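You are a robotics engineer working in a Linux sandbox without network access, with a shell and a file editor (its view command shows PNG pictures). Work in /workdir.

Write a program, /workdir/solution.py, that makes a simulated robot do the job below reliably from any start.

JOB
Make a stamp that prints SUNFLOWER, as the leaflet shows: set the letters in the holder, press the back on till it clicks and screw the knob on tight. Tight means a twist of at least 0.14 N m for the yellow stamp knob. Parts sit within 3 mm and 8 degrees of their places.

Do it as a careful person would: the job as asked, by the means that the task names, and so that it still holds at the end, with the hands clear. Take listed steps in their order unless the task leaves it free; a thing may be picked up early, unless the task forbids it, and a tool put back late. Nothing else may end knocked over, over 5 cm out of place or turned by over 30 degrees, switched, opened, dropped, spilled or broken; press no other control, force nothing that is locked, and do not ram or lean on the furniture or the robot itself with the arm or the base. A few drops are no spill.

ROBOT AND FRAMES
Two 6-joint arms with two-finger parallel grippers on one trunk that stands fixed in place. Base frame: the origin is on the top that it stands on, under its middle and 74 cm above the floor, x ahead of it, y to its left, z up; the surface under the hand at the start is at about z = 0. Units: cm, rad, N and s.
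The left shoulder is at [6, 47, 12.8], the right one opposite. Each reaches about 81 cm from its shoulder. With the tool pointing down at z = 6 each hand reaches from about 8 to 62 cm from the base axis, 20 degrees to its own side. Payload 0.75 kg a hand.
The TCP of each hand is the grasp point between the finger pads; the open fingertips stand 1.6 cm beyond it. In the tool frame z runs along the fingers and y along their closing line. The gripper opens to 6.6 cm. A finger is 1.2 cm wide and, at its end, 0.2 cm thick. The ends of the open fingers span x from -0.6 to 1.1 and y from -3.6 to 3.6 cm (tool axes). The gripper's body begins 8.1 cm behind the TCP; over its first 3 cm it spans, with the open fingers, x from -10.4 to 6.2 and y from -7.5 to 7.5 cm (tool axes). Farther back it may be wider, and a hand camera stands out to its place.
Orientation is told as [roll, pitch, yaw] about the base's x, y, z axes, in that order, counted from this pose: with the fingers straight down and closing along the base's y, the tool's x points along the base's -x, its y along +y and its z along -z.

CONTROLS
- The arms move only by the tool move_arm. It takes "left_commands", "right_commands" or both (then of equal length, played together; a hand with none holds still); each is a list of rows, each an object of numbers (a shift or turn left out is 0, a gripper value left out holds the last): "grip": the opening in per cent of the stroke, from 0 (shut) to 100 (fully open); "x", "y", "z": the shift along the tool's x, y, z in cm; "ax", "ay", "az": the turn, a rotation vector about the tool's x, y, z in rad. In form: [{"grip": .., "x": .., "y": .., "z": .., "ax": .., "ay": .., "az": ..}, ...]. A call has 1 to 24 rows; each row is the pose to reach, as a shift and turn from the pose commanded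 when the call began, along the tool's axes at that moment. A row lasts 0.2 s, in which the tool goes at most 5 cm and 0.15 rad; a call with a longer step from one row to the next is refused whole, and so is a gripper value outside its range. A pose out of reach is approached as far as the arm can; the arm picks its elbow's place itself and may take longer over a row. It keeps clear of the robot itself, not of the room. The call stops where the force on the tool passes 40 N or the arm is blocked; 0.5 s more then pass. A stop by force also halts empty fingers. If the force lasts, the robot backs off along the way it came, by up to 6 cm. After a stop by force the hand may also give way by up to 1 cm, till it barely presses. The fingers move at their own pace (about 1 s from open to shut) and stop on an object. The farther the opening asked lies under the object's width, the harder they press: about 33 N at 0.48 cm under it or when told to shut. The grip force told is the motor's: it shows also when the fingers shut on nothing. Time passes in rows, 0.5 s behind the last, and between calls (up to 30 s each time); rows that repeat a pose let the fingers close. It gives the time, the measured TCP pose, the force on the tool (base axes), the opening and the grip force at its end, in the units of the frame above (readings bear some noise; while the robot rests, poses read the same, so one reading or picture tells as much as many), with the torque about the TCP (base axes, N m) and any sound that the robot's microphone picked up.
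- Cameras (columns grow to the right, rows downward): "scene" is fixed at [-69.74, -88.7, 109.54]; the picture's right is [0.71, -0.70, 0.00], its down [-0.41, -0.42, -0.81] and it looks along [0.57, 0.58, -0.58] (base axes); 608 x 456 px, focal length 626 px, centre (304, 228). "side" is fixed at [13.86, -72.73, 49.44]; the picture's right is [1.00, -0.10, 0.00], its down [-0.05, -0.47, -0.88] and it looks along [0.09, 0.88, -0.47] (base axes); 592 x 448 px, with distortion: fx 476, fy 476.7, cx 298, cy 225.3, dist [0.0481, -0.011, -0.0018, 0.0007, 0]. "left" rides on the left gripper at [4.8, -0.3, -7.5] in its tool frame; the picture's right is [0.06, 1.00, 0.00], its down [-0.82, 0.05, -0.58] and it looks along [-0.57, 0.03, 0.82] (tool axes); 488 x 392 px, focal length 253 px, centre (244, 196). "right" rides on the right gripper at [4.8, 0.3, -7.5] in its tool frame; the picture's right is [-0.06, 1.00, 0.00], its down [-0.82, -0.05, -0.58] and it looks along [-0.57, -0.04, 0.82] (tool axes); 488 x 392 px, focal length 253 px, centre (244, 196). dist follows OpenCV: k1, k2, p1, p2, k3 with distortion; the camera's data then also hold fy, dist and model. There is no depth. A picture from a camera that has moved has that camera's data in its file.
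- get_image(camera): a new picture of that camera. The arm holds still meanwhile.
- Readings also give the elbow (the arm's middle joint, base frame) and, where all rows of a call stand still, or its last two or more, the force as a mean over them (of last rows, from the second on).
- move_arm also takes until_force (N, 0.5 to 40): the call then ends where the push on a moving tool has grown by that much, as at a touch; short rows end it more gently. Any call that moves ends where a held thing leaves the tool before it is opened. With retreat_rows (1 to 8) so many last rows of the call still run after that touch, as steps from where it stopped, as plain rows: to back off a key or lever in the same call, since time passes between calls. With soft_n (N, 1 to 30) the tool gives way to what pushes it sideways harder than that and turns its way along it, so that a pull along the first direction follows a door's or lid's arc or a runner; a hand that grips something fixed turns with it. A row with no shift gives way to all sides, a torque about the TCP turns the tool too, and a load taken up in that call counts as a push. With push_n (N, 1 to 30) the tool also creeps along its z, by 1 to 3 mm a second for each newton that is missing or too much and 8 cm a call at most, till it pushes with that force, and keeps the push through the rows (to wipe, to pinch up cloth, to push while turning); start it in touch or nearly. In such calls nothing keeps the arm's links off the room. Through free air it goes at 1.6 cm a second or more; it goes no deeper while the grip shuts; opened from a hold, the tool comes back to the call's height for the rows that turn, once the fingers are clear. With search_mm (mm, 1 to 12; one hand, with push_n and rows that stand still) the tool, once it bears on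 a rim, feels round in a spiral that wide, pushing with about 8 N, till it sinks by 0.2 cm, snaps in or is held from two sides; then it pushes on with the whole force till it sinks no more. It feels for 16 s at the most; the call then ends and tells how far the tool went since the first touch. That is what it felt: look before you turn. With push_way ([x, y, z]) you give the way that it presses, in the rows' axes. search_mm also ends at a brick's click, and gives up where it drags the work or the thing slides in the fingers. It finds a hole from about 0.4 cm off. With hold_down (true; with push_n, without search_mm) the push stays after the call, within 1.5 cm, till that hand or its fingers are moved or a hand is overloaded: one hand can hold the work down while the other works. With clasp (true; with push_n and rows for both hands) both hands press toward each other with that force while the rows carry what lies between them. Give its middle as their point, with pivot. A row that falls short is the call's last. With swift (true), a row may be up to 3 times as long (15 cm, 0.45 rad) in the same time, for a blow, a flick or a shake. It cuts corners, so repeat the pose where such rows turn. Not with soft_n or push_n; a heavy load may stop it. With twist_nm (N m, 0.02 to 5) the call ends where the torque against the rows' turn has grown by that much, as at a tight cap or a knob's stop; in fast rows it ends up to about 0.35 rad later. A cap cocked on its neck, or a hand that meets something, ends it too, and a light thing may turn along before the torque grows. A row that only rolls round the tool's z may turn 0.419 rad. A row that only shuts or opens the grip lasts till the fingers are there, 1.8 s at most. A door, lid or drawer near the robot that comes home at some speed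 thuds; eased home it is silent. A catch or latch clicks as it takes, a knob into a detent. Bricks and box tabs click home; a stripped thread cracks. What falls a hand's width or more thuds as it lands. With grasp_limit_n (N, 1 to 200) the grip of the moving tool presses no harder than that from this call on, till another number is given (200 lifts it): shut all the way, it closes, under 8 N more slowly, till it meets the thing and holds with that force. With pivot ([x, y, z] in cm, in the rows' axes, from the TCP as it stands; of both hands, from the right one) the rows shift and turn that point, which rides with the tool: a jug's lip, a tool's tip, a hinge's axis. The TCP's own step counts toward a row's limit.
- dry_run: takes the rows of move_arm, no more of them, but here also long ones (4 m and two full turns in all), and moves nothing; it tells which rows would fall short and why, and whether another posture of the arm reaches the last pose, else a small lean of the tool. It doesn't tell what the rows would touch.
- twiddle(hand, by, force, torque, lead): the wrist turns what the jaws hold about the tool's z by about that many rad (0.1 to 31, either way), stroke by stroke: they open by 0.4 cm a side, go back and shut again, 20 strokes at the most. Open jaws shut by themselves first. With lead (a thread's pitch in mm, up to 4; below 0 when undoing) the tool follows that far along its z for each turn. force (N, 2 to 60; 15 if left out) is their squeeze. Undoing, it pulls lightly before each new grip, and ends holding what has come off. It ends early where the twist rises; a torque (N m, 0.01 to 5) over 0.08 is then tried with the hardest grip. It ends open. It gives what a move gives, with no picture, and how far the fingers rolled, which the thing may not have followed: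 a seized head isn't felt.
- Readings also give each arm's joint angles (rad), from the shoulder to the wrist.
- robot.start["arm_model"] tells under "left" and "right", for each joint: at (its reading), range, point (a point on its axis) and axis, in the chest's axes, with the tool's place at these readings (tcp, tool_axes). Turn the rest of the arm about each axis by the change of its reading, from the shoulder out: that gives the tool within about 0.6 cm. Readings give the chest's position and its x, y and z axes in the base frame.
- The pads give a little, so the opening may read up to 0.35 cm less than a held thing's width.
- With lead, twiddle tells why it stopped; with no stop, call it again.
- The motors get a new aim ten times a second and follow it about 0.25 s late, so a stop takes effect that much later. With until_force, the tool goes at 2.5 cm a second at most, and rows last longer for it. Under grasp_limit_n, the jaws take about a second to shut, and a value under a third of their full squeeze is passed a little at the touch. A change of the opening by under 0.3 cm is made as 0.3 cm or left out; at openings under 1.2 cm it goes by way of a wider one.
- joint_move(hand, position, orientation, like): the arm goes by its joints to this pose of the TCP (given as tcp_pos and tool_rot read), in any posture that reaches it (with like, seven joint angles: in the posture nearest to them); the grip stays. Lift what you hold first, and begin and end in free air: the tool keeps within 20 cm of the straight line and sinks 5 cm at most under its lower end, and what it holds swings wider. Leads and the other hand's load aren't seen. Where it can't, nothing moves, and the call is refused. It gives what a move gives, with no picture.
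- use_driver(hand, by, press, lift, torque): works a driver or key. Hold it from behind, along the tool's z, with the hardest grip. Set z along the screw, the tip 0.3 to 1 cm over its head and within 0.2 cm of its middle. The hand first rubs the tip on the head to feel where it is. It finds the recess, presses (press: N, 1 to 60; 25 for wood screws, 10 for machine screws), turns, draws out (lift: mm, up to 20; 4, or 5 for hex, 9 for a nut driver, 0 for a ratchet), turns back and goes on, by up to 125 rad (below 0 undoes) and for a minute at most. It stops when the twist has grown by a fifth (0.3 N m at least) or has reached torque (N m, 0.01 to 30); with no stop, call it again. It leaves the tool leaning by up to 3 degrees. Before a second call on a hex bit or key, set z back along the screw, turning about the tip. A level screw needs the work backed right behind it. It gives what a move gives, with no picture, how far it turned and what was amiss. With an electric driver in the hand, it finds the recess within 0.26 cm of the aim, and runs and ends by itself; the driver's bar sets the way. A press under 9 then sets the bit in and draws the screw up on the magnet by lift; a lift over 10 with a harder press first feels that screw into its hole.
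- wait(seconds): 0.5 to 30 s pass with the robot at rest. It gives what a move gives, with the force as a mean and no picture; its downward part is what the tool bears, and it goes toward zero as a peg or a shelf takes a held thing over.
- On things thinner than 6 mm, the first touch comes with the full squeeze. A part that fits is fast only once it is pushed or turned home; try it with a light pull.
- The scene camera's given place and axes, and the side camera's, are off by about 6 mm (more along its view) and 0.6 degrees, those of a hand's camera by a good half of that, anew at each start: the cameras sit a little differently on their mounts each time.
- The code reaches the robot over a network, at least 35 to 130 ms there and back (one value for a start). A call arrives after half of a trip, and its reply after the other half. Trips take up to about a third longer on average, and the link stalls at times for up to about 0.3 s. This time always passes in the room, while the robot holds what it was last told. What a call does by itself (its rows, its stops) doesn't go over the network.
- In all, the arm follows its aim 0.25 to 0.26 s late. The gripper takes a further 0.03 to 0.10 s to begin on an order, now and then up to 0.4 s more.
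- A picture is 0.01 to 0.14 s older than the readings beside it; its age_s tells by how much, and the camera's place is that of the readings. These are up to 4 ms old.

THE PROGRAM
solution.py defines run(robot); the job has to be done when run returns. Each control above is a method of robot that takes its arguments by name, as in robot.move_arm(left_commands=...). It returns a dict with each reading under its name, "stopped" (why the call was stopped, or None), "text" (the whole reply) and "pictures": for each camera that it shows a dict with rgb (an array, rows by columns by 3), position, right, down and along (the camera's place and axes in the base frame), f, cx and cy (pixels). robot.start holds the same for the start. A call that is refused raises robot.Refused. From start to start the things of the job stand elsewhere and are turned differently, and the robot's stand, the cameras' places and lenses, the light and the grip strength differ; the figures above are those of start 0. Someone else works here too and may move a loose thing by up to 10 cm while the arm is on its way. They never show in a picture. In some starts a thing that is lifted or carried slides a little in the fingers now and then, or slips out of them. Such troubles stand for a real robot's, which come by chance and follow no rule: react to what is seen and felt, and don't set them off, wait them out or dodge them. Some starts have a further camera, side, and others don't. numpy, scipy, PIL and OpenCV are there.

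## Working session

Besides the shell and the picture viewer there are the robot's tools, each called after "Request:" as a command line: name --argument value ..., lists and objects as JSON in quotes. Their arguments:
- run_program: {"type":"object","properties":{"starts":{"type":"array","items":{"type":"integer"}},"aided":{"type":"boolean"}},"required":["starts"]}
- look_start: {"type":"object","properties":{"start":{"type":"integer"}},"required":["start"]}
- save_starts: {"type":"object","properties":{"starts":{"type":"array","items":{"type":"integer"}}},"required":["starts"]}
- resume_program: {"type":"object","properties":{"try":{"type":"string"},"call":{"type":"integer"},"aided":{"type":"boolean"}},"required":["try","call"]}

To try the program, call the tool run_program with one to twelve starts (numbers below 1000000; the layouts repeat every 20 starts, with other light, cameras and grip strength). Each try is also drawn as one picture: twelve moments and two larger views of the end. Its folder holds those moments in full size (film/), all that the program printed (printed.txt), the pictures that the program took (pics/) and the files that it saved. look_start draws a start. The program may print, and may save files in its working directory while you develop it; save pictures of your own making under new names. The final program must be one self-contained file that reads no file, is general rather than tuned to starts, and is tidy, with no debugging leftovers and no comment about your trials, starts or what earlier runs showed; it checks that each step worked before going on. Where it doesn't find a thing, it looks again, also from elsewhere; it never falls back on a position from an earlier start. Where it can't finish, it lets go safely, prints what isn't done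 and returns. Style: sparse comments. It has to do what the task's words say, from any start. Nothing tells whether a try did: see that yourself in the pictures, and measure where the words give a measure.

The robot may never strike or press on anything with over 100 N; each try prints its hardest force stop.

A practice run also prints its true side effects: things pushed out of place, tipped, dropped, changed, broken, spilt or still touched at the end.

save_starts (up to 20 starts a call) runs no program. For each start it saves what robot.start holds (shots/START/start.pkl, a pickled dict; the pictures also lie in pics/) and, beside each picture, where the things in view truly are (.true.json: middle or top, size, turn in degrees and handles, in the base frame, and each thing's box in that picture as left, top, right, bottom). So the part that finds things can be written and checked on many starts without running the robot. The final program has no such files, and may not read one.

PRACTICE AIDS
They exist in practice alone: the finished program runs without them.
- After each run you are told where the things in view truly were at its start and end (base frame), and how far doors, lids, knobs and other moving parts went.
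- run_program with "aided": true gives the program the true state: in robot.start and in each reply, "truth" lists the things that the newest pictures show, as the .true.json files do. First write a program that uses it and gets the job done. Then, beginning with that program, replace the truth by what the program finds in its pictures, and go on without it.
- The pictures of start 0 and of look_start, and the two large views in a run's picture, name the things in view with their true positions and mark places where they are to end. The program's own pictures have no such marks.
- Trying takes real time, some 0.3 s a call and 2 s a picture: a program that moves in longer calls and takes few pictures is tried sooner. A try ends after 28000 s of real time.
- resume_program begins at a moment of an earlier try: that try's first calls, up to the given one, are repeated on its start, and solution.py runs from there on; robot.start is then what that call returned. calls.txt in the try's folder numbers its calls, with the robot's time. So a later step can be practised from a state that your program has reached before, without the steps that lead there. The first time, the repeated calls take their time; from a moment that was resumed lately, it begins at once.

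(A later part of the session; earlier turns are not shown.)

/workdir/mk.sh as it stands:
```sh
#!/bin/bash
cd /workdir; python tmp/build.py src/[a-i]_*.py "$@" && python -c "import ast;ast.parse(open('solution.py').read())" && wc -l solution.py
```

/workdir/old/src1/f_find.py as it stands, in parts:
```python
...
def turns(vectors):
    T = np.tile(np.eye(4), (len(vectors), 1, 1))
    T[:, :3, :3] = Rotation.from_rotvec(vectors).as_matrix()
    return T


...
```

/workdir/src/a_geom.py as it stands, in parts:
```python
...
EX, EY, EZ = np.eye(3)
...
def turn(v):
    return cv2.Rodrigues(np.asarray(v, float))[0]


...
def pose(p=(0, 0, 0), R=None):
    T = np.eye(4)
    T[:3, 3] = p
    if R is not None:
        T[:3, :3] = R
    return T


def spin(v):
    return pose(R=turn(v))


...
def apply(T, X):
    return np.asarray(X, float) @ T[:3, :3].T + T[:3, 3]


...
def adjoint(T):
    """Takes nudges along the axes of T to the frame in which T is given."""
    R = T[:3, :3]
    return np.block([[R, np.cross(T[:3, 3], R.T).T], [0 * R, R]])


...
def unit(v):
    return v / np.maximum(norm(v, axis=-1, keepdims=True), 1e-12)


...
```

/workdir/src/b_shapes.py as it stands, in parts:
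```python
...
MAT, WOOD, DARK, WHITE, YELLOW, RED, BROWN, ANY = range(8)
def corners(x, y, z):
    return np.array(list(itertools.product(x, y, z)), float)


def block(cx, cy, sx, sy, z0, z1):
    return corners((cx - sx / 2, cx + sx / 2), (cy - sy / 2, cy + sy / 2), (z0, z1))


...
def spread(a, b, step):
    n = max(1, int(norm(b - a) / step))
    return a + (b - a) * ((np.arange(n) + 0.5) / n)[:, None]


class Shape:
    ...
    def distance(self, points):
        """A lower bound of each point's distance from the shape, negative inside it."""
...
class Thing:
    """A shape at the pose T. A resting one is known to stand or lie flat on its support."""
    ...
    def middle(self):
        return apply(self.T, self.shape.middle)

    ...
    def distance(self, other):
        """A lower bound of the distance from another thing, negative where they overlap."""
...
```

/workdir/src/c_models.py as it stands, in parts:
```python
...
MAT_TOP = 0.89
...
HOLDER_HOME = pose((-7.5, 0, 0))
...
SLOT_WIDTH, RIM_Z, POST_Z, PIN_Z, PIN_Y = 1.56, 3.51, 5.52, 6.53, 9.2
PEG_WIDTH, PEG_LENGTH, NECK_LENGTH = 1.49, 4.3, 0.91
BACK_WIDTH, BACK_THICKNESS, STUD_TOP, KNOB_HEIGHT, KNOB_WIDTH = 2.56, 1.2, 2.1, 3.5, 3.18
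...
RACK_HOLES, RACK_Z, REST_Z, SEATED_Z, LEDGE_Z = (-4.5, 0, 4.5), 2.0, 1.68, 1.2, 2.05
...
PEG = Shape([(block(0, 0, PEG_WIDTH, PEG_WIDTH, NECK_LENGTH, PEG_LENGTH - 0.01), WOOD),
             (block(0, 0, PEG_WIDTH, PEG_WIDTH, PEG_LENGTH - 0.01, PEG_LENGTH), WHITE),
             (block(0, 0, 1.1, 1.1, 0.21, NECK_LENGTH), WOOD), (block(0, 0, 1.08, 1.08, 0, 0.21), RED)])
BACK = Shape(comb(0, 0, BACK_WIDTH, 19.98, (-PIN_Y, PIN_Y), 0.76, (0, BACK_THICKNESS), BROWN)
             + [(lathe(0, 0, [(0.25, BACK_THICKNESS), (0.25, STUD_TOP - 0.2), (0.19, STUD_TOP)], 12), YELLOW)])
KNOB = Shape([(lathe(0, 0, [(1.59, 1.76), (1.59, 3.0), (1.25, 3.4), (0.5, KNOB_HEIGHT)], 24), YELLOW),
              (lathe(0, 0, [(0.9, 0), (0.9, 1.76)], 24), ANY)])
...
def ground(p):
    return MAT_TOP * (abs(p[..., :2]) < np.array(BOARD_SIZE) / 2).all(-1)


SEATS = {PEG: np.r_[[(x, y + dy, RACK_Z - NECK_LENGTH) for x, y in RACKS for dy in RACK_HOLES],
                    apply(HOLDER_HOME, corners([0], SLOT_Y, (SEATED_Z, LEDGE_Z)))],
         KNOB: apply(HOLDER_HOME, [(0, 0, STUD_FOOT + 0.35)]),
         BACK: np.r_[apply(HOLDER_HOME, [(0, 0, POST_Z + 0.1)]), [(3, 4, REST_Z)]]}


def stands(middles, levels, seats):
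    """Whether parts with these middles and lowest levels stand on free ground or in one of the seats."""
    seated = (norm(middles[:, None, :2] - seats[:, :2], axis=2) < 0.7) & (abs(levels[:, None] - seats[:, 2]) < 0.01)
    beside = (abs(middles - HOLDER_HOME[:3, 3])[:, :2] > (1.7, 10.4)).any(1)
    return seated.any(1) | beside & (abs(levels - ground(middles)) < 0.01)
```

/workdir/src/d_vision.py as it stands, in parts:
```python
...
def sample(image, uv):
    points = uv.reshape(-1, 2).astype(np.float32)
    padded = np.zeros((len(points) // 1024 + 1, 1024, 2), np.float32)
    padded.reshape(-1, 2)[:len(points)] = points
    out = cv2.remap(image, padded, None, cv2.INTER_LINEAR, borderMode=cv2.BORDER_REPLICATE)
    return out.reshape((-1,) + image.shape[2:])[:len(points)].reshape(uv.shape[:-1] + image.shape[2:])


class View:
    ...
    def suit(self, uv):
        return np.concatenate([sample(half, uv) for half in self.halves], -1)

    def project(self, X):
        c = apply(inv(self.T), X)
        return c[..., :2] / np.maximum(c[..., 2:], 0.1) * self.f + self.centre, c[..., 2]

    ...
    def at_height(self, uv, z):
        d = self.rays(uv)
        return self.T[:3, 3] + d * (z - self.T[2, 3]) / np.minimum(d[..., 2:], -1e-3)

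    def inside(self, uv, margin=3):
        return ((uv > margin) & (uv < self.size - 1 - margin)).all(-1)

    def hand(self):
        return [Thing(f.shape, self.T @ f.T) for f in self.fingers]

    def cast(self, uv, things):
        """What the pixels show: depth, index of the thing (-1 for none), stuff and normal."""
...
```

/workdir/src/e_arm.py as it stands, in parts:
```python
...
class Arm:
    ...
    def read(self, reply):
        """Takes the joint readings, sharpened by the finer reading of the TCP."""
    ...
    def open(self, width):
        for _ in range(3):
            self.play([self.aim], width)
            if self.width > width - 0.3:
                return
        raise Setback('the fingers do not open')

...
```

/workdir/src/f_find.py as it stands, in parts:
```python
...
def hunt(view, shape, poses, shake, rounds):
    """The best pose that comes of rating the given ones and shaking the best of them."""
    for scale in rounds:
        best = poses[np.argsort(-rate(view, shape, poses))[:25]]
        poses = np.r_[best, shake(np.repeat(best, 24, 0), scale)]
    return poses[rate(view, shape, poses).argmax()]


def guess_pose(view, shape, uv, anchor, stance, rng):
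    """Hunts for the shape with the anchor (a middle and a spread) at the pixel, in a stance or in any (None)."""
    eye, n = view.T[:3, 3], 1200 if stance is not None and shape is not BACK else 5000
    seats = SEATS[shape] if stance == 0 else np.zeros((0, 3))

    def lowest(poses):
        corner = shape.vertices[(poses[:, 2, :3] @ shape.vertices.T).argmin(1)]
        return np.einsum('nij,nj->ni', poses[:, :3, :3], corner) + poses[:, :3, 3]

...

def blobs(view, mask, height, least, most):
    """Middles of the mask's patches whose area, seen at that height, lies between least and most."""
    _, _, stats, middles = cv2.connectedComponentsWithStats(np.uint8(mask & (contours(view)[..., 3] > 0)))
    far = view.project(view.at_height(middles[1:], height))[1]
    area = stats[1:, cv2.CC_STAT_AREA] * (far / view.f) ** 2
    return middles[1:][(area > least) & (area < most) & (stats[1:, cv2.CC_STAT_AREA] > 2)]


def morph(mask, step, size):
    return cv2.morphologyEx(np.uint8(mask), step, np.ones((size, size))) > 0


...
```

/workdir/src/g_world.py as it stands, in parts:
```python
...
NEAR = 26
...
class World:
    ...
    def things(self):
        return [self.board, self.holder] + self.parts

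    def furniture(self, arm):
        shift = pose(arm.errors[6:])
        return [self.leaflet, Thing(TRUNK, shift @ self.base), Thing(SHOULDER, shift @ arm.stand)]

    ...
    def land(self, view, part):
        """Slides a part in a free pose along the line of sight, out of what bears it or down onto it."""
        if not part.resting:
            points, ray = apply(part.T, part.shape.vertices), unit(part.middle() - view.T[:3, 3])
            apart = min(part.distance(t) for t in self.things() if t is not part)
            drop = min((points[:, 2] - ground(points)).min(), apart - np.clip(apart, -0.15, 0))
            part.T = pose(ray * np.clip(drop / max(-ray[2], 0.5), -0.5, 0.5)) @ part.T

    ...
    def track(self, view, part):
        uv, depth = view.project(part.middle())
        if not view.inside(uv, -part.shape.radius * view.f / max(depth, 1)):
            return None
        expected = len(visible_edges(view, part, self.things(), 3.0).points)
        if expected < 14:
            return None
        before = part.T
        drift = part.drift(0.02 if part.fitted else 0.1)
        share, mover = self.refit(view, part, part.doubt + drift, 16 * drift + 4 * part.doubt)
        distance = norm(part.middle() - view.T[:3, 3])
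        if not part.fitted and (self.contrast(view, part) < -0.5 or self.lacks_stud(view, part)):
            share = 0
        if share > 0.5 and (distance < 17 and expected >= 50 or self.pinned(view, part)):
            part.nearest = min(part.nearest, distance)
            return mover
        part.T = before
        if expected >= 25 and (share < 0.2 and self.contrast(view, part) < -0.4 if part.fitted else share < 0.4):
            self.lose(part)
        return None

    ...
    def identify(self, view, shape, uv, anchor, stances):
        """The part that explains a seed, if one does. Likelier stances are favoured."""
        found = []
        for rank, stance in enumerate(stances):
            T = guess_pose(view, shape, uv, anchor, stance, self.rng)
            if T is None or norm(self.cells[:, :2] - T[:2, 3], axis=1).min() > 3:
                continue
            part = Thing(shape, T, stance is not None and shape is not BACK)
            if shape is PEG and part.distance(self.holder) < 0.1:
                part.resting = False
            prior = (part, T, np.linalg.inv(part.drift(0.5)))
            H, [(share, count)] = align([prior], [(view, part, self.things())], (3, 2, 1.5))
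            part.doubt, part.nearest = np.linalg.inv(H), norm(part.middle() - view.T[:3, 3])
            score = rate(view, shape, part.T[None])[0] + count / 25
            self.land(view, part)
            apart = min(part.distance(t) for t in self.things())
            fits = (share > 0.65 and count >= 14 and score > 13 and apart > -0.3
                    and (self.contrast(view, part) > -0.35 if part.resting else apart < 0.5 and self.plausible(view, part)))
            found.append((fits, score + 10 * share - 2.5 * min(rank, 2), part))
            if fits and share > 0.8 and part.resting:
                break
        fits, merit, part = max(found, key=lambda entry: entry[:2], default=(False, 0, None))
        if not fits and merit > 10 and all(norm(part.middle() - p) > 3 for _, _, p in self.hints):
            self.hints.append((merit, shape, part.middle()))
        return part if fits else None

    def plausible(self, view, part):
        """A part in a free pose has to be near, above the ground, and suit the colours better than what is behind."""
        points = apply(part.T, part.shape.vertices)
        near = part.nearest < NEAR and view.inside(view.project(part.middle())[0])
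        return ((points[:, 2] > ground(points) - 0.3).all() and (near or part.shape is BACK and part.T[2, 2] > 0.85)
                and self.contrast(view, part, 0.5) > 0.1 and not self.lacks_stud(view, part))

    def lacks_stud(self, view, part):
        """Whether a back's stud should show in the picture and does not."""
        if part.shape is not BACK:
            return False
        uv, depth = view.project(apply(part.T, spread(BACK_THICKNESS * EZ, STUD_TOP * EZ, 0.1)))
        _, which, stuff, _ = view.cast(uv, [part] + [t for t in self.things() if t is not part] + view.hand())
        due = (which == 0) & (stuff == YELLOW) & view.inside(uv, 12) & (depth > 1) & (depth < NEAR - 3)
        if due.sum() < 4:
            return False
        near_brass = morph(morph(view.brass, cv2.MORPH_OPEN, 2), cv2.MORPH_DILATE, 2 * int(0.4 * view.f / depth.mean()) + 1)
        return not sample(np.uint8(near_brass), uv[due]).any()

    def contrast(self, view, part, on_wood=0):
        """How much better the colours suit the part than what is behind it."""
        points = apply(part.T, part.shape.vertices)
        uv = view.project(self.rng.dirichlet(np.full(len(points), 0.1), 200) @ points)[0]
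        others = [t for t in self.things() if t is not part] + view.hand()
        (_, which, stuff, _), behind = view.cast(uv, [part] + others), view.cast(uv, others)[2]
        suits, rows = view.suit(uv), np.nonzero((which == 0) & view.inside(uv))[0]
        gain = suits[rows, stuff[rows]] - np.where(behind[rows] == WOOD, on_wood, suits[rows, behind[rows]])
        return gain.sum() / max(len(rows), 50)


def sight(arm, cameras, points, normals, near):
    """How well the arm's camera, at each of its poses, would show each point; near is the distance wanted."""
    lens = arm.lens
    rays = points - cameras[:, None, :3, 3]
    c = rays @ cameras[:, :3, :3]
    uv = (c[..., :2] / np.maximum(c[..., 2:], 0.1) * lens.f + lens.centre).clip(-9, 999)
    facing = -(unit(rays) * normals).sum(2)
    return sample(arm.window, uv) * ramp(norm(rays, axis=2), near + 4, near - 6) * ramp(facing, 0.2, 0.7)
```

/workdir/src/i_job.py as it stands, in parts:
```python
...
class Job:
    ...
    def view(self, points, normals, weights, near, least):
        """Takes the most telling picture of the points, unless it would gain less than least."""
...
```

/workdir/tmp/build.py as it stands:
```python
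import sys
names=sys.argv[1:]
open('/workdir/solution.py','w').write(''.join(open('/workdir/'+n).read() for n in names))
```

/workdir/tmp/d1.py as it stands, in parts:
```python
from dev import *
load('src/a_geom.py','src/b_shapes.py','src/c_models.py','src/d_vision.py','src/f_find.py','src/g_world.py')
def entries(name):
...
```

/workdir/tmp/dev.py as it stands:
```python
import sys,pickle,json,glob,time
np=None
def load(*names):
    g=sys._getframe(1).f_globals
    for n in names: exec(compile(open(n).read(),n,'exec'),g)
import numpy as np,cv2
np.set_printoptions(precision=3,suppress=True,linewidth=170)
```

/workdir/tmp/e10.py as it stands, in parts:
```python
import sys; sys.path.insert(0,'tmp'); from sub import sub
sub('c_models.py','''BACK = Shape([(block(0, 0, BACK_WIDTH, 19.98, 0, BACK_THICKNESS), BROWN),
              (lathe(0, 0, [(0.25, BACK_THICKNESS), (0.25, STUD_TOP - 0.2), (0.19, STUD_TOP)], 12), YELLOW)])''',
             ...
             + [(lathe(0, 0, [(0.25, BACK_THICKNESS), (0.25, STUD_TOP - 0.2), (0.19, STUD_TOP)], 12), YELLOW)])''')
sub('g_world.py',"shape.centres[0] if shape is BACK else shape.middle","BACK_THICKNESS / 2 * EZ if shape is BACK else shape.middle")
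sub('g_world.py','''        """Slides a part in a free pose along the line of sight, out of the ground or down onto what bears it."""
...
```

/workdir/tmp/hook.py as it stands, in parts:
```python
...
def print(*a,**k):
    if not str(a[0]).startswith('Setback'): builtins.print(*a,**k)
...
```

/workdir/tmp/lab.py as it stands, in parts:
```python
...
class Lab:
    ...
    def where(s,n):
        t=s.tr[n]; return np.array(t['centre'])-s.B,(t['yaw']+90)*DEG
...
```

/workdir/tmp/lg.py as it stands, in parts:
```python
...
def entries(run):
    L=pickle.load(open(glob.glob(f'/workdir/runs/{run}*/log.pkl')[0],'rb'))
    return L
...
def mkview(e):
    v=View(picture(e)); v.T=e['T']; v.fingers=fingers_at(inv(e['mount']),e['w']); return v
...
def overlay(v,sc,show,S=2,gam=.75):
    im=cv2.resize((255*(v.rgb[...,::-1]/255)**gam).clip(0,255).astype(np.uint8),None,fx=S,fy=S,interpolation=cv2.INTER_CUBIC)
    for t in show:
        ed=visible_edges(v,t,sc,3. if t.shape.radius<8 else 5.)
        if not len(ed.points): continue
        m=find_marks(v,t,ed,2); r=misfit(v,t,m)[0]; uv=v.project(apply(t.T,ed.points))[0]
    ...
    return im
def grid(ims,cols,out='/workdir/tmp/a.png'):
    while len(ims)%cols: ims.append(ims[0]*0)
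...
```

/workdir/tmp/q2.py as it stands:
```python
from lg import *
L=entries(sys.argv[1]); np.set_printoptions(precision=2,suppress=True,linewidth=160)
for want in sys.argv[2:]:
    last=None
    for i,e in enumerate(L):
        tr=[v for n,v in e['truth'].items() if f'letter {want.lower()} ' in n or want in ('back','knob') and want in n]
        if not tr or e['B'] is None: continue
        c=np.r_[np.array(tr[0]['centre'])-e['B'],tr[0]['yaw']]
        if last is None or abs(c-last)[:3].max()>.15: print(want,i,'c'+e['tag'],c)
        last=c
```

```bash
cd /workdir; cat tmp/replay.py tmp/rb.py tmp/why.py tmp/lo.sh; ls runs | tail -30; df -h . | tail -1
```

```text
from lg import *
class Lens: pass
def restore(e,L=None):
    parts,armv,holder,*hk=pickle.loads(e['state'])
    w=World.__new__(World); w.rng=np.random.default_rng(0)
    w.board,w.holder,w.leaflet=Thing(BOARD,np.eye(4)),Thing(SHAPES[hk[0]] if hk else HOLDER,holder),Thing(LEAFLET,np.eye(4))
    w.parts,w.hints,w.fallen=[],[],None; w.cells=corners(np.arange(-33,22,3),np.arange(-48,49,3),[2]); w.unseen=np.zeros(len(w.cells))
    a=Arm.__new__(Arm); vars(a).update(armv); a.load=None
    v=View(picture(e)); v.T=a.mount; v.fingers=fingers_at(inv(a.mount),STROKE); a.lens=v; a.window=np.ones(v.size[::-1],np.float32)
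    for k,d,held in parts:
        p=Thing(SHAPES[k],None); vars(p).update(d); w.parts.append(p)
        if held: a.load=p
    w.arms=[a]; w.base=a.stand@inv(a.shoulder)
    return w,a
KIND={v:k for k,v in SHAPES.items()}
def label(p):
    if p.shape is not PEG: return KIND[p.shape]
    l=list(GLYPHS)[p.ink.max(1).argmax()]; return l if p.reads(l) else l.lower()+'?'
def err(e,p):
    if e['B'] is None: return 0
    return min(norm(np.array(t['centre'])-e['B']-p.middle()) for n,t in e['truth'].items() if KIND[p.shape] in n)
SH={}
_refit=World.refit
def refit(s,v,p,*a):
    r=_refit(s,v,p,*a); SH[id(p)]=r[0]; return r
World.refit=refit
def replay(e):
    w,a=restore(e); old=list(w.parts); SH.clear(); v=w.look(a,picture(e)); return w,a,v,old
if __name__=='__main__':
    L=entries(sys.argv[1]); idx=[j for a in sys.argv[2:] for j in (range(*map(int,a.split('-'))) if '-' in a else [int(a)])]
    for i in idx:
        e=L[i]; w,a,v,old=replay(e)
        print(i,' '.join(f"{'+' if p not in old else ''}{label(p)}{'' if p.resting else '~'}{'*' if p is a.load else ''}:{SH.get(id(p),0):.2f}/{10*err(e,p):.0f}" for p in w.parts if id(p) in SH or p not in old),*[f'LOST {label(p)}:{SH.get(id(p),0):.2f}' for p in old if p not in w.parts])
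        for p in w.parts:
            if p not in old and err(e,p)>.5: print('    FALSE',p.middle(),p.T[:3,2],p.heights().min(),[round(p.distance(t),2) for t in w.things()[:2]])
# rediscovery benchmark: remove one part from the state and see whether the look finds it again
from replay import *
import time
def truthof(e,want): return next((np.array(v['centre'])-e['B'] for n,v in e['truth'].items() if f'letter {want.lower()} ' in n or want in ('back','knob') and want in n),None)
def trial(e,want):
    w,a=restore(e); c=truthof(e,want); kind=want if len(want)>1 else 'peg'
    if c is None or a.load and KIND[a.load.shape]==kind and norm(a.load.middle()-c)<9 and (kind!='peg' or label(a.load)==want): return None
    v=mkview(e); uv,d=v.project(c)
    if d<1 or not v.inside(uv,10) or v.cast(uv[None],v.hand())[1][0]>=0: return None
    w.parts=[p for p in w.parts if p is a.load or not(KIND[p.shape]==kind and norm(p.middle()-c)<(1.45 if kind=='peg' else 99))]; old=list(w.parts)
    t=time.process_time(); w.look(a,picture(e)); t=time.process_time()-t
    new=[p for p in w.parts if p not in old]; hit=[p for p in new if KIND[p.shape]==kind and norm(p.middle()-c)<2.5]
    ghosts=[f'GHOST {label(p)}{p.middle().round(1)}' for p in new if err(e,p)>1.2 and p not in hit]
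    return norm(c-v.T[:3,3]),(f"{label(hit[0])}{'' if hit[0].resting else '~'}/{10*norm(hit[0].middle()-c):.0f}"+(f'u{hit[0].T[2,2]:.1f}' if hit[0].T[2,2]<.9 else '') if hit else '-'),ghosts,t
if __name__=='__main__':
    for spec in sys.argv[1:]:
        run,want,a,b,*mx=spec.split(':'); L=entries(run); out=[]
        for i in range(int(a),min(int(b),len(L))):
            r=trial(L[i],want)
            if r: out.append(f'{i}({r[0]:.0f}):{r[1]}'+''.join(r[2]))
            if len(out)>=int(mx[0] if mx else 14): break
        print(spec,*out,flush=True)
from rb import *
np.set_printoptions(precision=1,suppress=True,linewidth=200)
G=globals()
C=[None]
_id=World.identify
def identify(self,view,shape,uv,anchor,stances):
    c=C[0]; d=norm(uv-view.project(c)[0])*view.project(c)[1]/view.f
    if KIND[shape]==C[1] and d<(11 if shape is BACK else 3.5):
        print('  seed',uv,anchor[0])
        st=self.rng.bit_generator.state
        for stance in stances:
            T=guess_pose(view,shape,uv,anchor,stance,self.rng)
            if T is None: print('     ',stance,None); continue
            part=Thing(shape,T,stance is not None and shape is not BACK); e0=norm(part.middle()-c)
            if shape is PEG and part.distance(self.holder)<.1: part.resting=False
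            H,[(share,count)]=align([(part,T,np.linalg.inv(part.drift(0.5)))],[(view,part,self.things())],(3,2,1.5)); part.nearest=norm(part.middle()-view.T[:3,3])
            self.land(view,part); print("     ",stance and round(stance,1),f'err {10*e0:.0f}>{10*norm(part.middle()-c):.0f} up{part.T[2,2]:.2f} share {share:.2f}/{count:.0f} score {rate(view,shape,part.T[None])[0]:.0f} apart {min(part.distance(t) for t in self.things()):.2f} con {self.contrast(view,part):.2f}/{self.contrast(view,part,.5):.2f} stud {self.lacks_stud(view,part)}')
        self.rng.bit_generator.state=st
    return _id(self,view,shape,uv,anchor,stances)
World.identify=identify
run,want=sys.argv[1:3]; L=entries(run)
for i in map(int,sys.argv[3:]):
    C[:]=truthof(L[i],want),want if len(want)>1 else 'peg'; print('LOOK',i); print('  =>',trial(L[i],want))
#!/bin/bash
# run from to [width]
awk -v a=$2 -v b=$3 '{c=substr($2,2)+0; if (c>=a && c<=b) print}' /workdir/runs/$1/log.txt | cut -c1-${4:-200}
016_start0
017_start0
018_start0
019_start0
019_start4
020_start17
020_start3
021_start0
022_start3
022_start8
023_start24
023_start25
023_start33
023_start34
024_start21
024_start22
024_start26
024_start28
024_start29
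024_start30
024_start35
024_start39
025_start41
025_start42
025_start45
025_start51
025_start52
025_start56
025_start57
025_start58
/dev/vda        252G  4.3G   77G   6% /
```

```bash
cd /workdir; ./mk.sh; cat tmp/lg.py | head -30; cd tmp; (time python replay.py 024_start21 0-200 > /tmp/r21.txt 2>&1) 2>&1 | grep real & (python replay.py 024_start30 0-200 > /tmp/r30.txt 2>&1); wait; grep -n -B1 "FALSE\|LOST\|Error" /tmp/r21.txt /tmp/r30.txt | cut -c1-220; wc -l /tmp/r21.txt /tmp/r30.txt
```

```text
2002 solution.py
from dev import *
load(*sorted(glob.glob('/workdir/src/[a-i]_*.py')))
SHAPES={'peg':PEG,'back':BACK,'knob':KNOB,'holder':HOLDER,'stamp':STAMP,'board':BOARD}
def entries(run):
    L=pickle.load(open(glob.glob(f'/workdir/runs/{run}*/log.pkl')[0],'rb'))
    return L
def picture(e):
    p=e['pic']; return dict(p,rgb=cv2.imdecode(p['rgb'],1)) if p['rgb'].ndim<3 else p
def mkview(e):
    v=View(picture(e)); v.T=e['T']; v.fingers=fingers_at(inv(e['mount']),e['w']); return v
def things(e): return [Thing(SHAPES[n],T) for n,T in e['things']]
def overlay(v,sc,show,S=2,gam=.75):
    im=cv2.resize((255*(v.rgb[...,::-1]/255)**gam).clip(0,255).astype(np.uint8),None,fx=S,fy=S,interpolation=cv2.INTER_CUBIC)
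    for t in show:
        ed=visible_edges(v,t,sc,3. if t.shape.radius<8 else 5.)
        if not len(ed.points): continue
        m=find_marks(v,t,ed,2); r=misfit(v,t,m)[0]; uv=v.project(apply(t.T,ed.points))[0]
        for p,w,x in zip(uv,m.weight,r): cv2.circle(im,tuple(((p+.5)*S*8-4).astype(int)),9,(0,255,0) if w>.1 and abs(x)<1 else (0,0,255) if w>.1 else (255,0,255),-1,cv2.LINE_AA,3)
    return im
def grid(ims,cols,out='/workdir/tmp/a.png'):
    while len(ims)%cols: ims.append(ims[0]*0)
    cv2.imwrite(out,np.vstack([np.hstack(ims[i:i+cols]) for i in range(0,len(ims),cols)]))
if __name__=='__main__':
    L=entries(sys.argv[1]); S=float(sys.argv[2]); ims=[]
    for a in sys.argv[4:]:
        e=L[int(a.rstrip('r'))]; v=mkview(e); sc=things(e)
        im=overlay(v,sc,[] if a[-1]=='r' else sc[1:],S)[:int(300*S)][::-1,::-1].copy(); cv2.putText(im,a,(5,15),0,.5,(0,0,255),1)
        for t,l in zip(sc[2:],e['labels']):
            uv,d=v.project(t.middle())
            if d>1 and v.inside(uv) and a[-1]!='r': cv2.putText(im,l,(int((488-uv[0])*S)+12,int((300-uv[1])*S)),0,.5,(0,255,255),1)
real	2m0.332s
/tmp/r21.txt-67-66 A:0.98/1 D:0.96/1 R:0.86/1
/tmp/r21.txt:68:67 R*:0.89/1 LOST back:0.20
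--
/tmp/r21.txt-74-73 S:0.96/1 O:0.97/1 L:1.00/1 U:0.97/1 N:1.00/1 F:0.96/1 +back~:0.00/9
/tmp/r21.txt:75:    FALSE [ 3.098 12.068  1.879] [-0.664  0.027 -0.747] 0.8899999999999999 [np.float64(-0.17), np.float64(3.01)]
--
/tmp/r21.txt-109-      ~^^^
/tmp/r21.txt:110:IndexError: list index out of range
--
/tmp/r30.txt-6-5 knob:0.98/1 S*:0.99/1
/tmp/r30.txt:7:6 d?:0.90/1 f?:0.79/1 S*:0.90/1 +R:0.00/0 LOST back:0.33
--
/tmp/r30.txt-13-12 O:0.92/1 L:0.91/1 W:0.76/1 y?:0.77/1 S*:0.97/1 R:0.88/1 N:1.00/1 +l?~:0.00/130
/tmp/r30.txt:14:    FALSE [10.27   6.423  1.966] [ 0.099 -0.982  0.159] 0.8900000000000001 [np.float64(0.0), np.float64(6.26)]
--
/tmp/r30.txt-45-43 F:1.00/1 L*:0.87/1 R:0.88/1 N:1.00/1 U:1.00/1 +l?~:0.00/17
/tmp/r30.txt:46:    FALSE [-19.468   3.34    1.994] [ 0.667 -0.037  0.744] 0.032749232793105154 [np.float64(0.03), np.float64(3.03)]
--
/tmp/r30.txt-102-      ~^^^
/tmp/r30.txt:103:IndexError: list index out of range
 110 /tmp/r21.txt
 103 /tmp/r30.txt
 213 total
```

```bash
cd /workdir/tmp; python lg.py 024_start21 1.2 2 67 73 && cp a.png a1.png; python lg.py 024_start30 1.2 3 6 12 43; python -c "
import cv2,numpy as np
a=cv2.imread('a1.png');b=cv2.imread('a.png');a=np.pad(a,((0,0),(0,b.shape[1]-a.shape[1]),(0,0)));cv2.imwrite('a.png',np.vstack([a,b]))"; grep -n "look 6[5-9]\|look 7[0-4] " ../runs/024_start21/log.txt | cut -c1-200;  grep -n "look [4-7] " ../runs/024_start30/log.txt | cut -c1-200
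```

```text
135: 405.3 c246 look 65 l 0.4s 0.86/613 h25 mv [0.1, -0.2, -0.2] A:1.00/a1 D:1.00/d1 R:0.99/r1
136: 407.9 c248 look 66 l 0.4s 0.92/589 h0 mv [0.3, 0.4, -0.0] A:0.98/a1 D:0.96/d1 R:0.86/r1
137: 411.8 c251 look 67 l 0.3s 0.88/586 h33 mv [-0.4, -0.4, 0.1] R*:0.89/r1 LOST back:0.20/0
139: 416.6 c253 look 68 l 0.3s 0.85/346 h46 mv [-0.0, 0.4, 0.1] E:0.82/e1 knob:1.00/1 W:1.00/w1 R*:0.95/r1
140: 418.9 c255 look 69 l 0.4s 0.82/320 h49 mv [-0.3, -0.1, 0.0] E:0.99/e1 knob:0.99/1 W:1.00/w1 R*:0.92/r1
142: 421.1 c257 look 70 l 0.4s 0.82/311 h53 mv [0.3, 0.0, 0.1] E:0.99/e1 knob:0.95/1 W:1.00/w1 R*:0.92/r1
146: 431.7 c265 look 71 l 0.4s 0.84/353 h81 mv [-0.2, -0.2, -0.1] E:1.00/e1 knob:0.97/1 Y:0.95/y1 W:1.00/w1 R:1.00/r1
149: 434.5 c267 look 72 l 0.7s 0.81/792 h31 mv [-0.0, 0.6, 0.5] S:1.00/s1 knob:0.97/1 Y:0.92/y1
151: 439.8 c269 look 73 l 0.9s 0.84/710 h98 mv [0.3, 0.2, -0.1] S:0.96/s1 O:0.97/o1 L:1.00/l1 U:0.97/u1 N:1.00/n1 F:0.96/f1
153: 443.4 c271 look 74 l 1.0s 0.74/477 h102 mv [-0.2, -0.6, 0.4] A:0.99/a1 S:1.00/s1 W:1.00/w1 L:1.00/l1 U:1.00/u1 N:1.00/n1 F:1.00/f1
8:  18.0 c10 look 4 r 0.3s 0.93/331 h0 mv [0.1, -0.2, -0.1] S:0.99/s1
9:  23.9 c16 look 5 r 0.2s 0.88/313 h12 mv [-0.1, 0.7, 0.2] knob:0.98/1 S*:0.99/s1
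12:  26.8 c18 look 6 r 0.8s 0.87/331 h200 mv [1.9, 0.5, 0.4] d?:0.90/d1 f?:0.79/f1 S*:0.90/s1 +R:0.00/r0 LOST back:0.29/0
13:  30.0 c20 look 7 r 0.4s 0.83/224 h251 mv [0.3, -0.4, -0.0] d?:0.92/d1 f?:0.95/f1 S*:0.94/s0 R:0.85/r1
```

View /workdir/tmp/a.png

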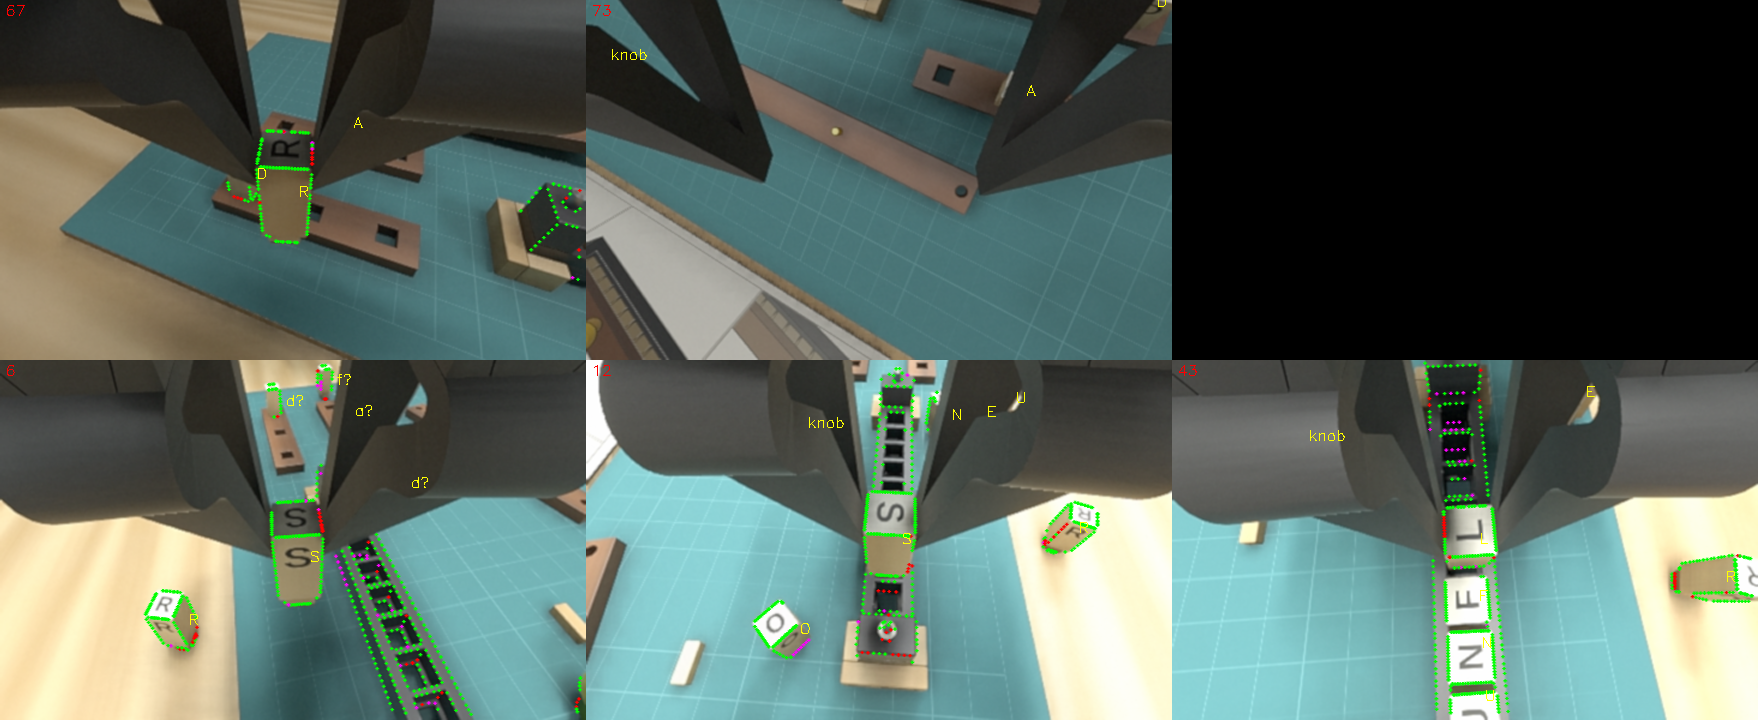

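```bash
cd /workdir/tmp; python why.py 024_start21 back 73 | cut -c1-170; python why.py 025_start41 back 6 9 | cut -c1-170
```

```text
LOOK 73
  seed [279.1 189.9] (0, 0, 1.7)
      0 err 8>4 up1.00 share 0.91/48 score 20 apart -0.35 con 0.89/0.84 stud False
      None err 6>6 up1.00 share 0.72/68 score 18 apart -0.35 con 0.83/0.75 stud False
      1.6 err 9>9 up0.00 share 0.04/2 score 15 apart -0.11 con 0.95/0.74 stud False
  seed [287. 195.] (0, 0, 0.7)
      0 err 8>4 up1.00 share 0.88/56 score 20 apart -0.35 con 0.87/0.82 stud False
      None err 0>2 up0.99 share 0.68/63 score 19 apart -0.00 con 0.90/0.76 stud False
      1.6 err 8>8 up0.00 share 0.04/2 score 14 apart -0.11 con 0.93/0.76 stud False
      2.5 err 9>9 up-0.75 share 0.74/94 score 15 apart -0.17 con 0.99/0.81 stud False
  => (np.float64(21.798251032170963), 'back~/9u-0.7', [], 4.985077296)
LOOK 6
  seed [108.9  87.7] (0, 0, 1.7)
      0 err 23>26 up1.00 share 0.05/7 score 1 apart -0.48 con 0.04/-0.14 stud False
      None err 8>8 up-1.00 share 0.95/113 score 17 apart -0.16 con 1.00/0.91 stud False
      1.6 err 10>9 up-0.00 share 0.54/68 score 4 apart -0.27 con 0.90/0.77 stud False
  seed [204.6 122.2] (0, 0, 1.7)
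      0 err 77>76 up1.00 share 0.03/1 score -0 apart -0.37 con -0.53/-0.50 stud True
      None err 166>170 up0.22 share 0.00/0 score 3 apart -0.50 con -0.07/-0.32 stud False
      1.6 err 73>75 up0.00 share 0.10/8 score -3 apart -0.42 con -0.53/-0.46 stud True
  => (np.float64(22.42304381605083), 'back~/21u-1.0', [], 4.95241709)
LOOK 9
  seed [111.2 130.3] (0, 0, 1.7)
      0 err 14>16 up1.00 share 0.08/8 score 1 apart -0.46 con 0.00/-0.19 stud False
      None err 8>8 up-1.00 share 0.97/113 score 13 apart -0.08 con 0.95/0.84 stud False
      1.6 err 15>14 up0.05 share 0.63/76 score 6 apart -0.30 con 0.66/0.67 stud False
  => (np.float64(21.062235215929693), 'back~/12u-1.0', [], 1.504875748)
```

```bash
cd /workdir; cp -r src old/src_e10; cat > tmp/e11.py <<'EOF'
import sys; sys.path.insert(0,'tmp'); from sub import sub
s=open('src/f_find.py').read()
a=s.index('def guess_pose'); b=s.index('def blobs')
s=s[:a]+'''def on_relief(points):
    return (points[..., :2] + (40, 55)) * 10


def relief(things):
    """A map of the heights of the things' tops."""
    heights = np.zeros((1100, 700), np.float32)
    for v in sorted((apply(t.T, v) for t in things for v, _ in t.shape.solids), key=lambda v: v[:, 2].max()):
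        cv2.fillConvexPoly(heights, cv2.convexHull(np.int32(on_relief(v).round())), v[:, 2].max())
    return heights


def placed(poses, points):
    """One point for each of the poses, or the same for all, taken to the board's frame."""
    return (poses[:, :3, :3] @ points[..., None])[..., 0] + poses[:, :3, 3]


def let_down(shape, poses, heights):
    """The poses sunk onto the relief. A back is pitched so that it is borne on both sides of its middle."""
    def free():
        points = SKINS[shape] @ poses[:, :3, :3].transpose(0, 2, 1) + poses[:, None, :3, 3]
        return points[..., 2] - sample(heights, on_relief(points))

    if shape is BACK:
        middles, under = placed(poses, shape.middle), free()[:, :-1].reshape(len(poses), len(RIBS), -1).min(2)
        a, b = corners(np.nonzero(RIBS < 0)[0], np.nonzero(RIBS > 0)[0], [0])[:, :2].astype(int).T
        slopes = (under[:, a] - under[:, b]) / (RIBS[b] - RIBS[a])
        slope = slopes[np.arange(len(poses)), (under[:, a] + slopes * RIBS[a]).argmin(1)]
        poses = turns(unit(np.cross(poses[:, :3, 1], EZ)) * np.arctan(slope)[:, None]) @ poses
        poses[:, :3, 3] += middles - placed(poses, shape.middle)
    poses[:, 2, 3] -= free().min(1)
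    return poses


def guess_pose(view, shape, uv, anchor, stance, heights, rng):
    """Hunts for the shape with the anchor (a middle and a spread) at the pixel, in a stance or in any (None)."""
    loose = stance is None or shape is BACK
    n, seats = 4000 if loose else 1200, SEATS[shape] if stance == 0 and not loose else np.zeros((0, 3))

    def lowest(poses):
        return (poses[:, 2, :3] @ shape.vertices.T).min(1) + poses[:, 2, 3]

    def supported(poses):
        if loose:
            return let_down(shape, poses, heights)
        return poses[stands(placed(poses, shape.middle), lowest(poses), seats)]

    def shake(poses, scale):
        angles = rng.normal(size=(len(poses), 3)) * scale * 0.3
        moved = poses @ turns(angles / shape.levers) if stance is None else turns(angles * EZ / shape.radius) @ poses
        moved[:, :3, 3] += (placed(poses, shape.middle) - placed(moved, shape.middle)
                            + rng.normal(size=angles.shape) * (0.15, 0.15, 0) * scale)
        return supported(moved)

    poses = turns(rng.uniform(0, 2 * np.pi, (n, 1)) * EZ)
    if stance is not None:
        poses = poses @ spin(stance * EY)
    elif shape is BACK:
        poses = poses @ turns(rng.normal(size=(n, 1)) * rng.choice([0.2, 1.5], (n, 1)) * EY)
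    else:
        rolls = rng.normal(size=(n, 1)) * rng.choice([0.03, 0.4], (n, 1))
        poses = poses @ turns(rng.uniform(0, 2.3, (n, 1)) * EY) @ turns(rolls * EZ)
    poses[:, 2, 3] = rng.choice([MAT_TOP, RIM_Z] if loose else sorted({0, MAT_TOP, *seats[:, 2]}), n) - lowest(poses)
    anchors = anchor[0] + rng.uniform(-1, 1, (n, 3)) * anchor[1]
    for _ in range(1 + loose):
        held = placed(poses, anchors)
        poses[:, :3, 3] += view.at_height(uv, held[:, 2:]) - held
        poses = supported(poses)
    rounds = (1.5, 1, 1, 0.6, 0.6, 0.35) if loose else (1, 0.6, 0.35)
    return hunt(view, shape, poses, shake, rounds) if len(poses) else None


'''+s[b:]
open('src/f_find.py','w').write(s)
sub('c_models.py',''',
         BACK: np.r_[apply(HOLDER_HOME, [(0, 0, POST_Z + 0.1)]), [(3, 4, REST_Z)]]}
''','''}
RIBS = np.linspace(-9.9, 9.9, 22)
SKINS = {PEG: np.r_[corners((-0.68, 0.68), (-0.68, 0.68), np.linspace(NECK_LENGTH, PEG_LENGTH, 8)),
                    block(0, 0, 1, 1, 0, 0.45)],
         KNOB: KNOB.vertices[::2],
         BACK: np.r_[corners(RIBS, (-1.2, -0.4, 0.4, 1.2), (0, BACK_THICKNESS))[:, [1, 0, 2]], [STUD_TOP * EZ]]}
''')
sub('g_world.py','''        found = []
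        for rank, stance in enumerate(stances):
            T = guess_pose(view, shape, uv, anchor, stance, self.rng)''','''        others = [t for t in self.things() if t.shape is not shape or shape is PEG]
        heights, found = relief([t for t in others if all(t is not arm.load for arm in self.arms)]), []
        for rank, stance in enumerate(stances):
            T = guess_pose(view, shape, uv, anchor, stance, heights, self.rng)''')
sub('g_world.py','''            apart = min(part.distance(t) for t in self.things())
            fits''','''            apart = min(part.distance(t) for t in others)
            fits''')
sub('g_world.py','''            apart = min(part.distance(t) for t in self.things() if t is not part)
''','''            apart = min(part.distance(t) for t in self.others(part))
''')
sub('g_world.py','''        others = [t for t in self.things() if t.shape is not shape or shape is PEG]
        heights, found = relief([t for t in others if all(t is not arm.load for arm in self.arms)]), []
''','''        others = self.others(Thing(shape, None))
        heights, found = relief(others), []
''')
sub('g_world.py','''    def furniture(self, arm):''','''    def others(self, part):
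        """What the part may rest on."""
        return [t for t in self.things() if t is not part and (t.shape is not part.shape or t.shape is PEG)
                and all(t is not arm.load for arm in self.arms)]

    def furniture(self, arm):''')
s=open('src/g_world.py').read()
a=s.index('    def plausible'); b=s.index('def sight')
s=s[:a]+'''    def plausible(self, view, part):
        """A part in a free pose has to be seen well, above the ground, and suit the colours better than what is behind."""
        points = apply(part.T, part.shape.vertices)
        if part.shape is BACK:
            sure = self.orient_back(view, part) > 0
        else:
            sure = part.nearest < NEAR and view.inside(view.project(points)[0]).all()
        return sure and (points[:, 2] > ground(points) - 0.3).all() and self.contrast(view, part, 0.5) > 0.1

    def orient_back(self, view, part):
        """Turns the back over if its stud or, failing that, its tilt speaks for it. Returns how sure that is."""
        flip = pose(BACK_THICKNESS * EZ, turn(np.pi * EY))
        own, other = (self.stud_shows(view, part, T) for T in (part.T, part.T @ flip))
        if other > max(own, 0) or own == other == 0 and part.T[2, 2] < -0.85 and part not in self.parts:
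            part.T, part.doubt, own, other = part.T @ flip, adjoint(flip) @ part.doubt @ adjoint(flip).T, other, own
        return own or -other or part.T[2, 2] - 0.85

    def stud_shows(self, view, part, T):
        """1 if the stud of a back at T shows, -1 if it should and does not, 0 if it is out of sight."""
        uv, depth = view.project(apply(T, spread(BACK_THICKNESS * EZ, STUD_TOP * EZ, 0.1)))
        others = [t for t in self.things() if t.shape is not BACK]
        _, which, stuff, _ = view.cast(uv, [Thing(BACK, T)] + others + view.hand())
        due = (which == 0) & (stuff == YELLOW) & view.inside(uv, 12) & (depth > 1) & (depth < NEAR - 3)
        if due.sum() < 4:
            return 0
        brass = morph(morph(view.brass, cv2.MORPH_OPEN, 2), cv2.MORPH_DILATE, 2 * int(0.4 * view.f / depth.mean()) + 1)
        return 1 if sample(np.uint8(brass), uv[due]).any() else -1

    def contrast(self, view, part, on_wood=0):
        """How much better the colours suit the part than what is behind it."""
        points = apply(part.T, part.shape.vertices)
        uv = view.project(self.rng.dirichlet(np.full(len(points), 0.1), 200) @ points)[0]
        others = [t for t in self.things() if t is not part and (t.shape is not part.shape or t.shape is PEG)]
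        _, which, stuff, _ = view.cast(uv, [part] + others + view.hand())
        _, thing, behind, _ = view.cast(uv, others)
        suits, rows = view.suit(uv), np.nonzero((which == 0) & view.inside(uv))[0]
        rival = np.where((thing == 0) & (behind == WOOD), on_wood, suits[np.arange(len(uv)), behind])
        return (suits[rows, stuff[rows]] - rival[rows]).sum() / max(len(rows), 50)


'''+s[b:]
open('src/g_world.py','w').write(s)
sub('g_world.py','''        if not part.fitted and (self.contrast(view, part) < -0.5 or self.lacks_stud(view, part)):''','''        if not part.fitted and (self.contrast(view, part) < -0.5
                                or part.shape is BACK and self.stud_shows(view, part, part.T) < 0):''')
sub('g_world.py','(self.stud_shows(view, part, T) for T','(self.stud_shows(view, T) for T')
sub('g_world.py','self.stud_shows(view, part, part.T)','self.stud_shows(view, part.T)')
sub('g_world.py','def stud_shows(self, view, part, T)','def stud_shows(self, view, T)')
sub('g_world.py',' and part not in self.parts:',':')
s=open('tmp/why.py').read()
s=s.replace('stance,self.rng)','stance,relief(self.others(Thing(shape,None))),self.rng)').replace('stud {self.lacks_stud(view,part)}','stud {shape is BACK and self.stud_shows(view,part.T)}').replace('part.distance(t) for t in self.things()','part.distance(t) for t in self.others(part)')
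open('tmp/why.py','w').write(s)
EOF
python tmp/e11.py; cd tmp; python why.py 024_start21 back 73 | cut -c1-170; python why.py 025_start41 back 6 9 | cut -c1-170
```

```text
LOOK 73
  seed [279.1 189.9] (0, 0, 1.7)
      0 err 0>0 up1.00 share 0.98/50 score 20 apart 0.00 con 0.90/0.84 stud 1
      None err 4>3 up1.00 share 0.61/59 score 17 apart -0.18 con 0.92/0.78 stud 1
      1.6 err 6>6 up-0.00 share 0.00/0 score 14 apart -0.05 con 0.90/0.84 stud 1
  => (np.float64(21.798251032170963), 'back~/0', [], 5.757905444)
LOOK 6
  seed [108.9  87.7] (0, 0, 1.7)
      0 err 36>34 up1.00 share 0.06/7 score 1 apart -0.04 con -0.23/-0.30 stud 1
      None err 6>8 up-1.00 share 0.96/117 score 16 apart -0.34 con 0.99/0.91 stud 0
      1.6 err 17>17 up0.06 share 0.65/89 score 5 apart -0.00 con 0.84/0.65 stud 1
  seed [204.6 122.2] (0, 0, 1.7)
      0 err 96>96 up1.00 share 0.10/4 score 0 apart 0.00 con -0.62/-0.58 stud -1
      None err 74>75 up-0.89 share 0.10/8 score -0 apart -0.08 con -0.27/-0.33 stud -1
      1.6 err 84>86 up-0.01 share 0.11/13 score -0 apart -0.12 con -0.63/-0.57 stud -1
  => (np.float64(22.42304381605083), 'back~/2', [], 8.205124319)
LOOK 9
  seed [111.2 130.3] (0, 0, 1.7)
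      0 err 22>23 up0.97 share 0.40/52 score 9 apart -0.02 con 0.87/0.90 stud -1
      None err 9>8 up-1.00 share 0.95/111 score 14 apart 0.00 con 0.95/0.89 stud 0
      1.6 err 12>11 up-0.04 share 0.73/82 score 6 apart -0.12 con 0.71/0.62 stud 1
  => (np.float64(21.062235215929693), 'back~/15u-0.8', [], 3.008112197999999)
```

```bash
cd /workdir/tmp; python lg.py 025_start41 1.5 2 6r 9r; python q2.py 025_start41 back | head -5 | cut -c1-200
```

```text
back 0 c0 [ 3.3 11.8  2.7 87. ]
```

View /workdir/tmp/a.png

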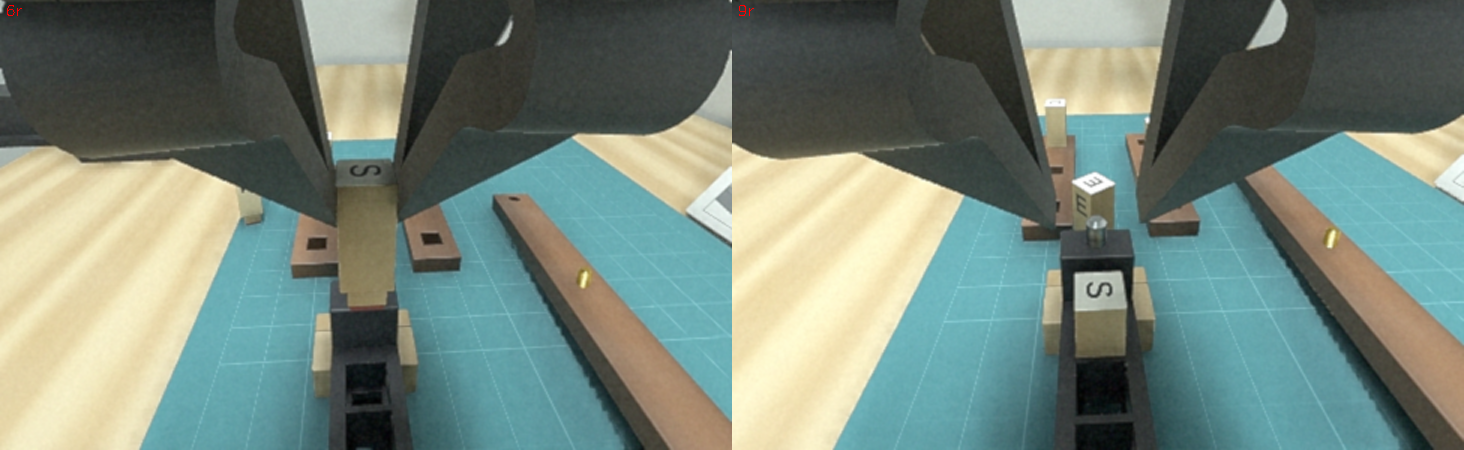

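```bash
cd /workdir; python - <<'EOF'
import json,glob,numpy as np
for s in range(20):
    T={}
    for f in glob.glob(f'shots/{s}/pics/*.true.json'):
        d=json.load(open(f)); d=d['things'] if isinstance(d,dict) else d
        for t in d: T[t['name']]=t
    B=np.r_[T['stamp board']['centre'][:2],0]
    b=[t for n,t in T.items() if 'back' in n][0]
    print(s,(np.array(b['centre'])-B).round(1),b.get('yaw_deg',b.get('turn')),b.get('size'),end=' | ' if s%2==0 else '\n')
print(sorted(T)); print(b)
EOF
```

```text
0 [ 8.  -5.8  2. ] None [20.0, 2.6, 2.1] | 1 [ 3.3 11.8  2.7] None [20.0, 2.6, 2.1]
2 [ 8.  -8.4  2. ] None [20.0, 2.6, 2.1] | 3 [5.4 7.  2. ] None [20.0, 2.6, 2.1]
4 [ 5.2 -4.4  2.3] None [20.0, 2.6, 2.1] | 5 [ 5.  20.5  2. ] None [20.0, 2.6, 2.1]
6 [0.  6.6 2. ] None [20.0, 2.6, 2.1] | 7 [ 7.2 15.   2. ] None [20.0, 2.6, 2.1]
8 [9.1 8.7 2. ] None [20.0, 2.6, 2.1] | 9 [6.3 1.5 2. ] None [20.0, 2.6, 2.1]
10 [ 9.3 13.9  2. ] None [20.0, 2.6, 2.1] | 11 [ 1.  12.6  2. ] None [20.0, 2.6, 2.1]
12 [3.  4.  2.8] None [20.0, 2.6, 2.1] | 13 [ 3.5 16.2  2.5] None [20.0, 2.6, 2.1]
14 [6.9 6.8 2. ] None [20.0, 2.6, 2.1] | 15 [ 2.9 -4.1  2.7] None [20.0, 2.6, 2.1]
16 [ 0.6 -6.4  2. ] None [20.0, 2.6, 2.1] | 17 [3.  4.  2.8] None [20.0, 2.6, 2.1]
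18 [ 9.3 17.4  2. ] None [20.0, 2.6, 2.1] | 19 [7.1 2.1 2. ] None [20.0, 2.6, 2.1]
['letter a peg', 'letter d peg', 'letter e peg', 'letter f peg', 'letter holder', 'letter l peg', 'letter n peg', 'letter o peg', 'letter r peg', 'letter s peg', 'letter u peg', 'letter w peg', 'letter y peg', 'stamp back', 'stamp board', 'yellow stamp knob']
{'name': 'stamp back', 'centre': [43.6, 15.1, 2.0], 'size': [20.0, 2.6, 2.1], 'yaw': -95.0, 'tilt': 0, 'foot_top_z': [0.9, 3.0], 'box': [153, 163, 303, 203]}
```

```bash
cd /workdir/tmp; cat > mk1.py <<'EOF'
from replay import *
ims=[]
for spec in sys.argv[1:]:
    run,i=spec.split(':'); e=entries(run)[int(i)]; v=mkview(e)
    a=overlay(v,[],[],1); b=np.uint8(np.dstack([v.suits[...,BROWN]*0,v.brass*1.,v.suits[...,BROWN]])*255)
    ims+=[x[:300][::-1,::-1].copy() for x in(a,b)]
grid(ims,4)
EOF
python mk1.py 025_start41:6 025_start41:9 024_start30:12 025_start57:214
```

```text
(no output)
```

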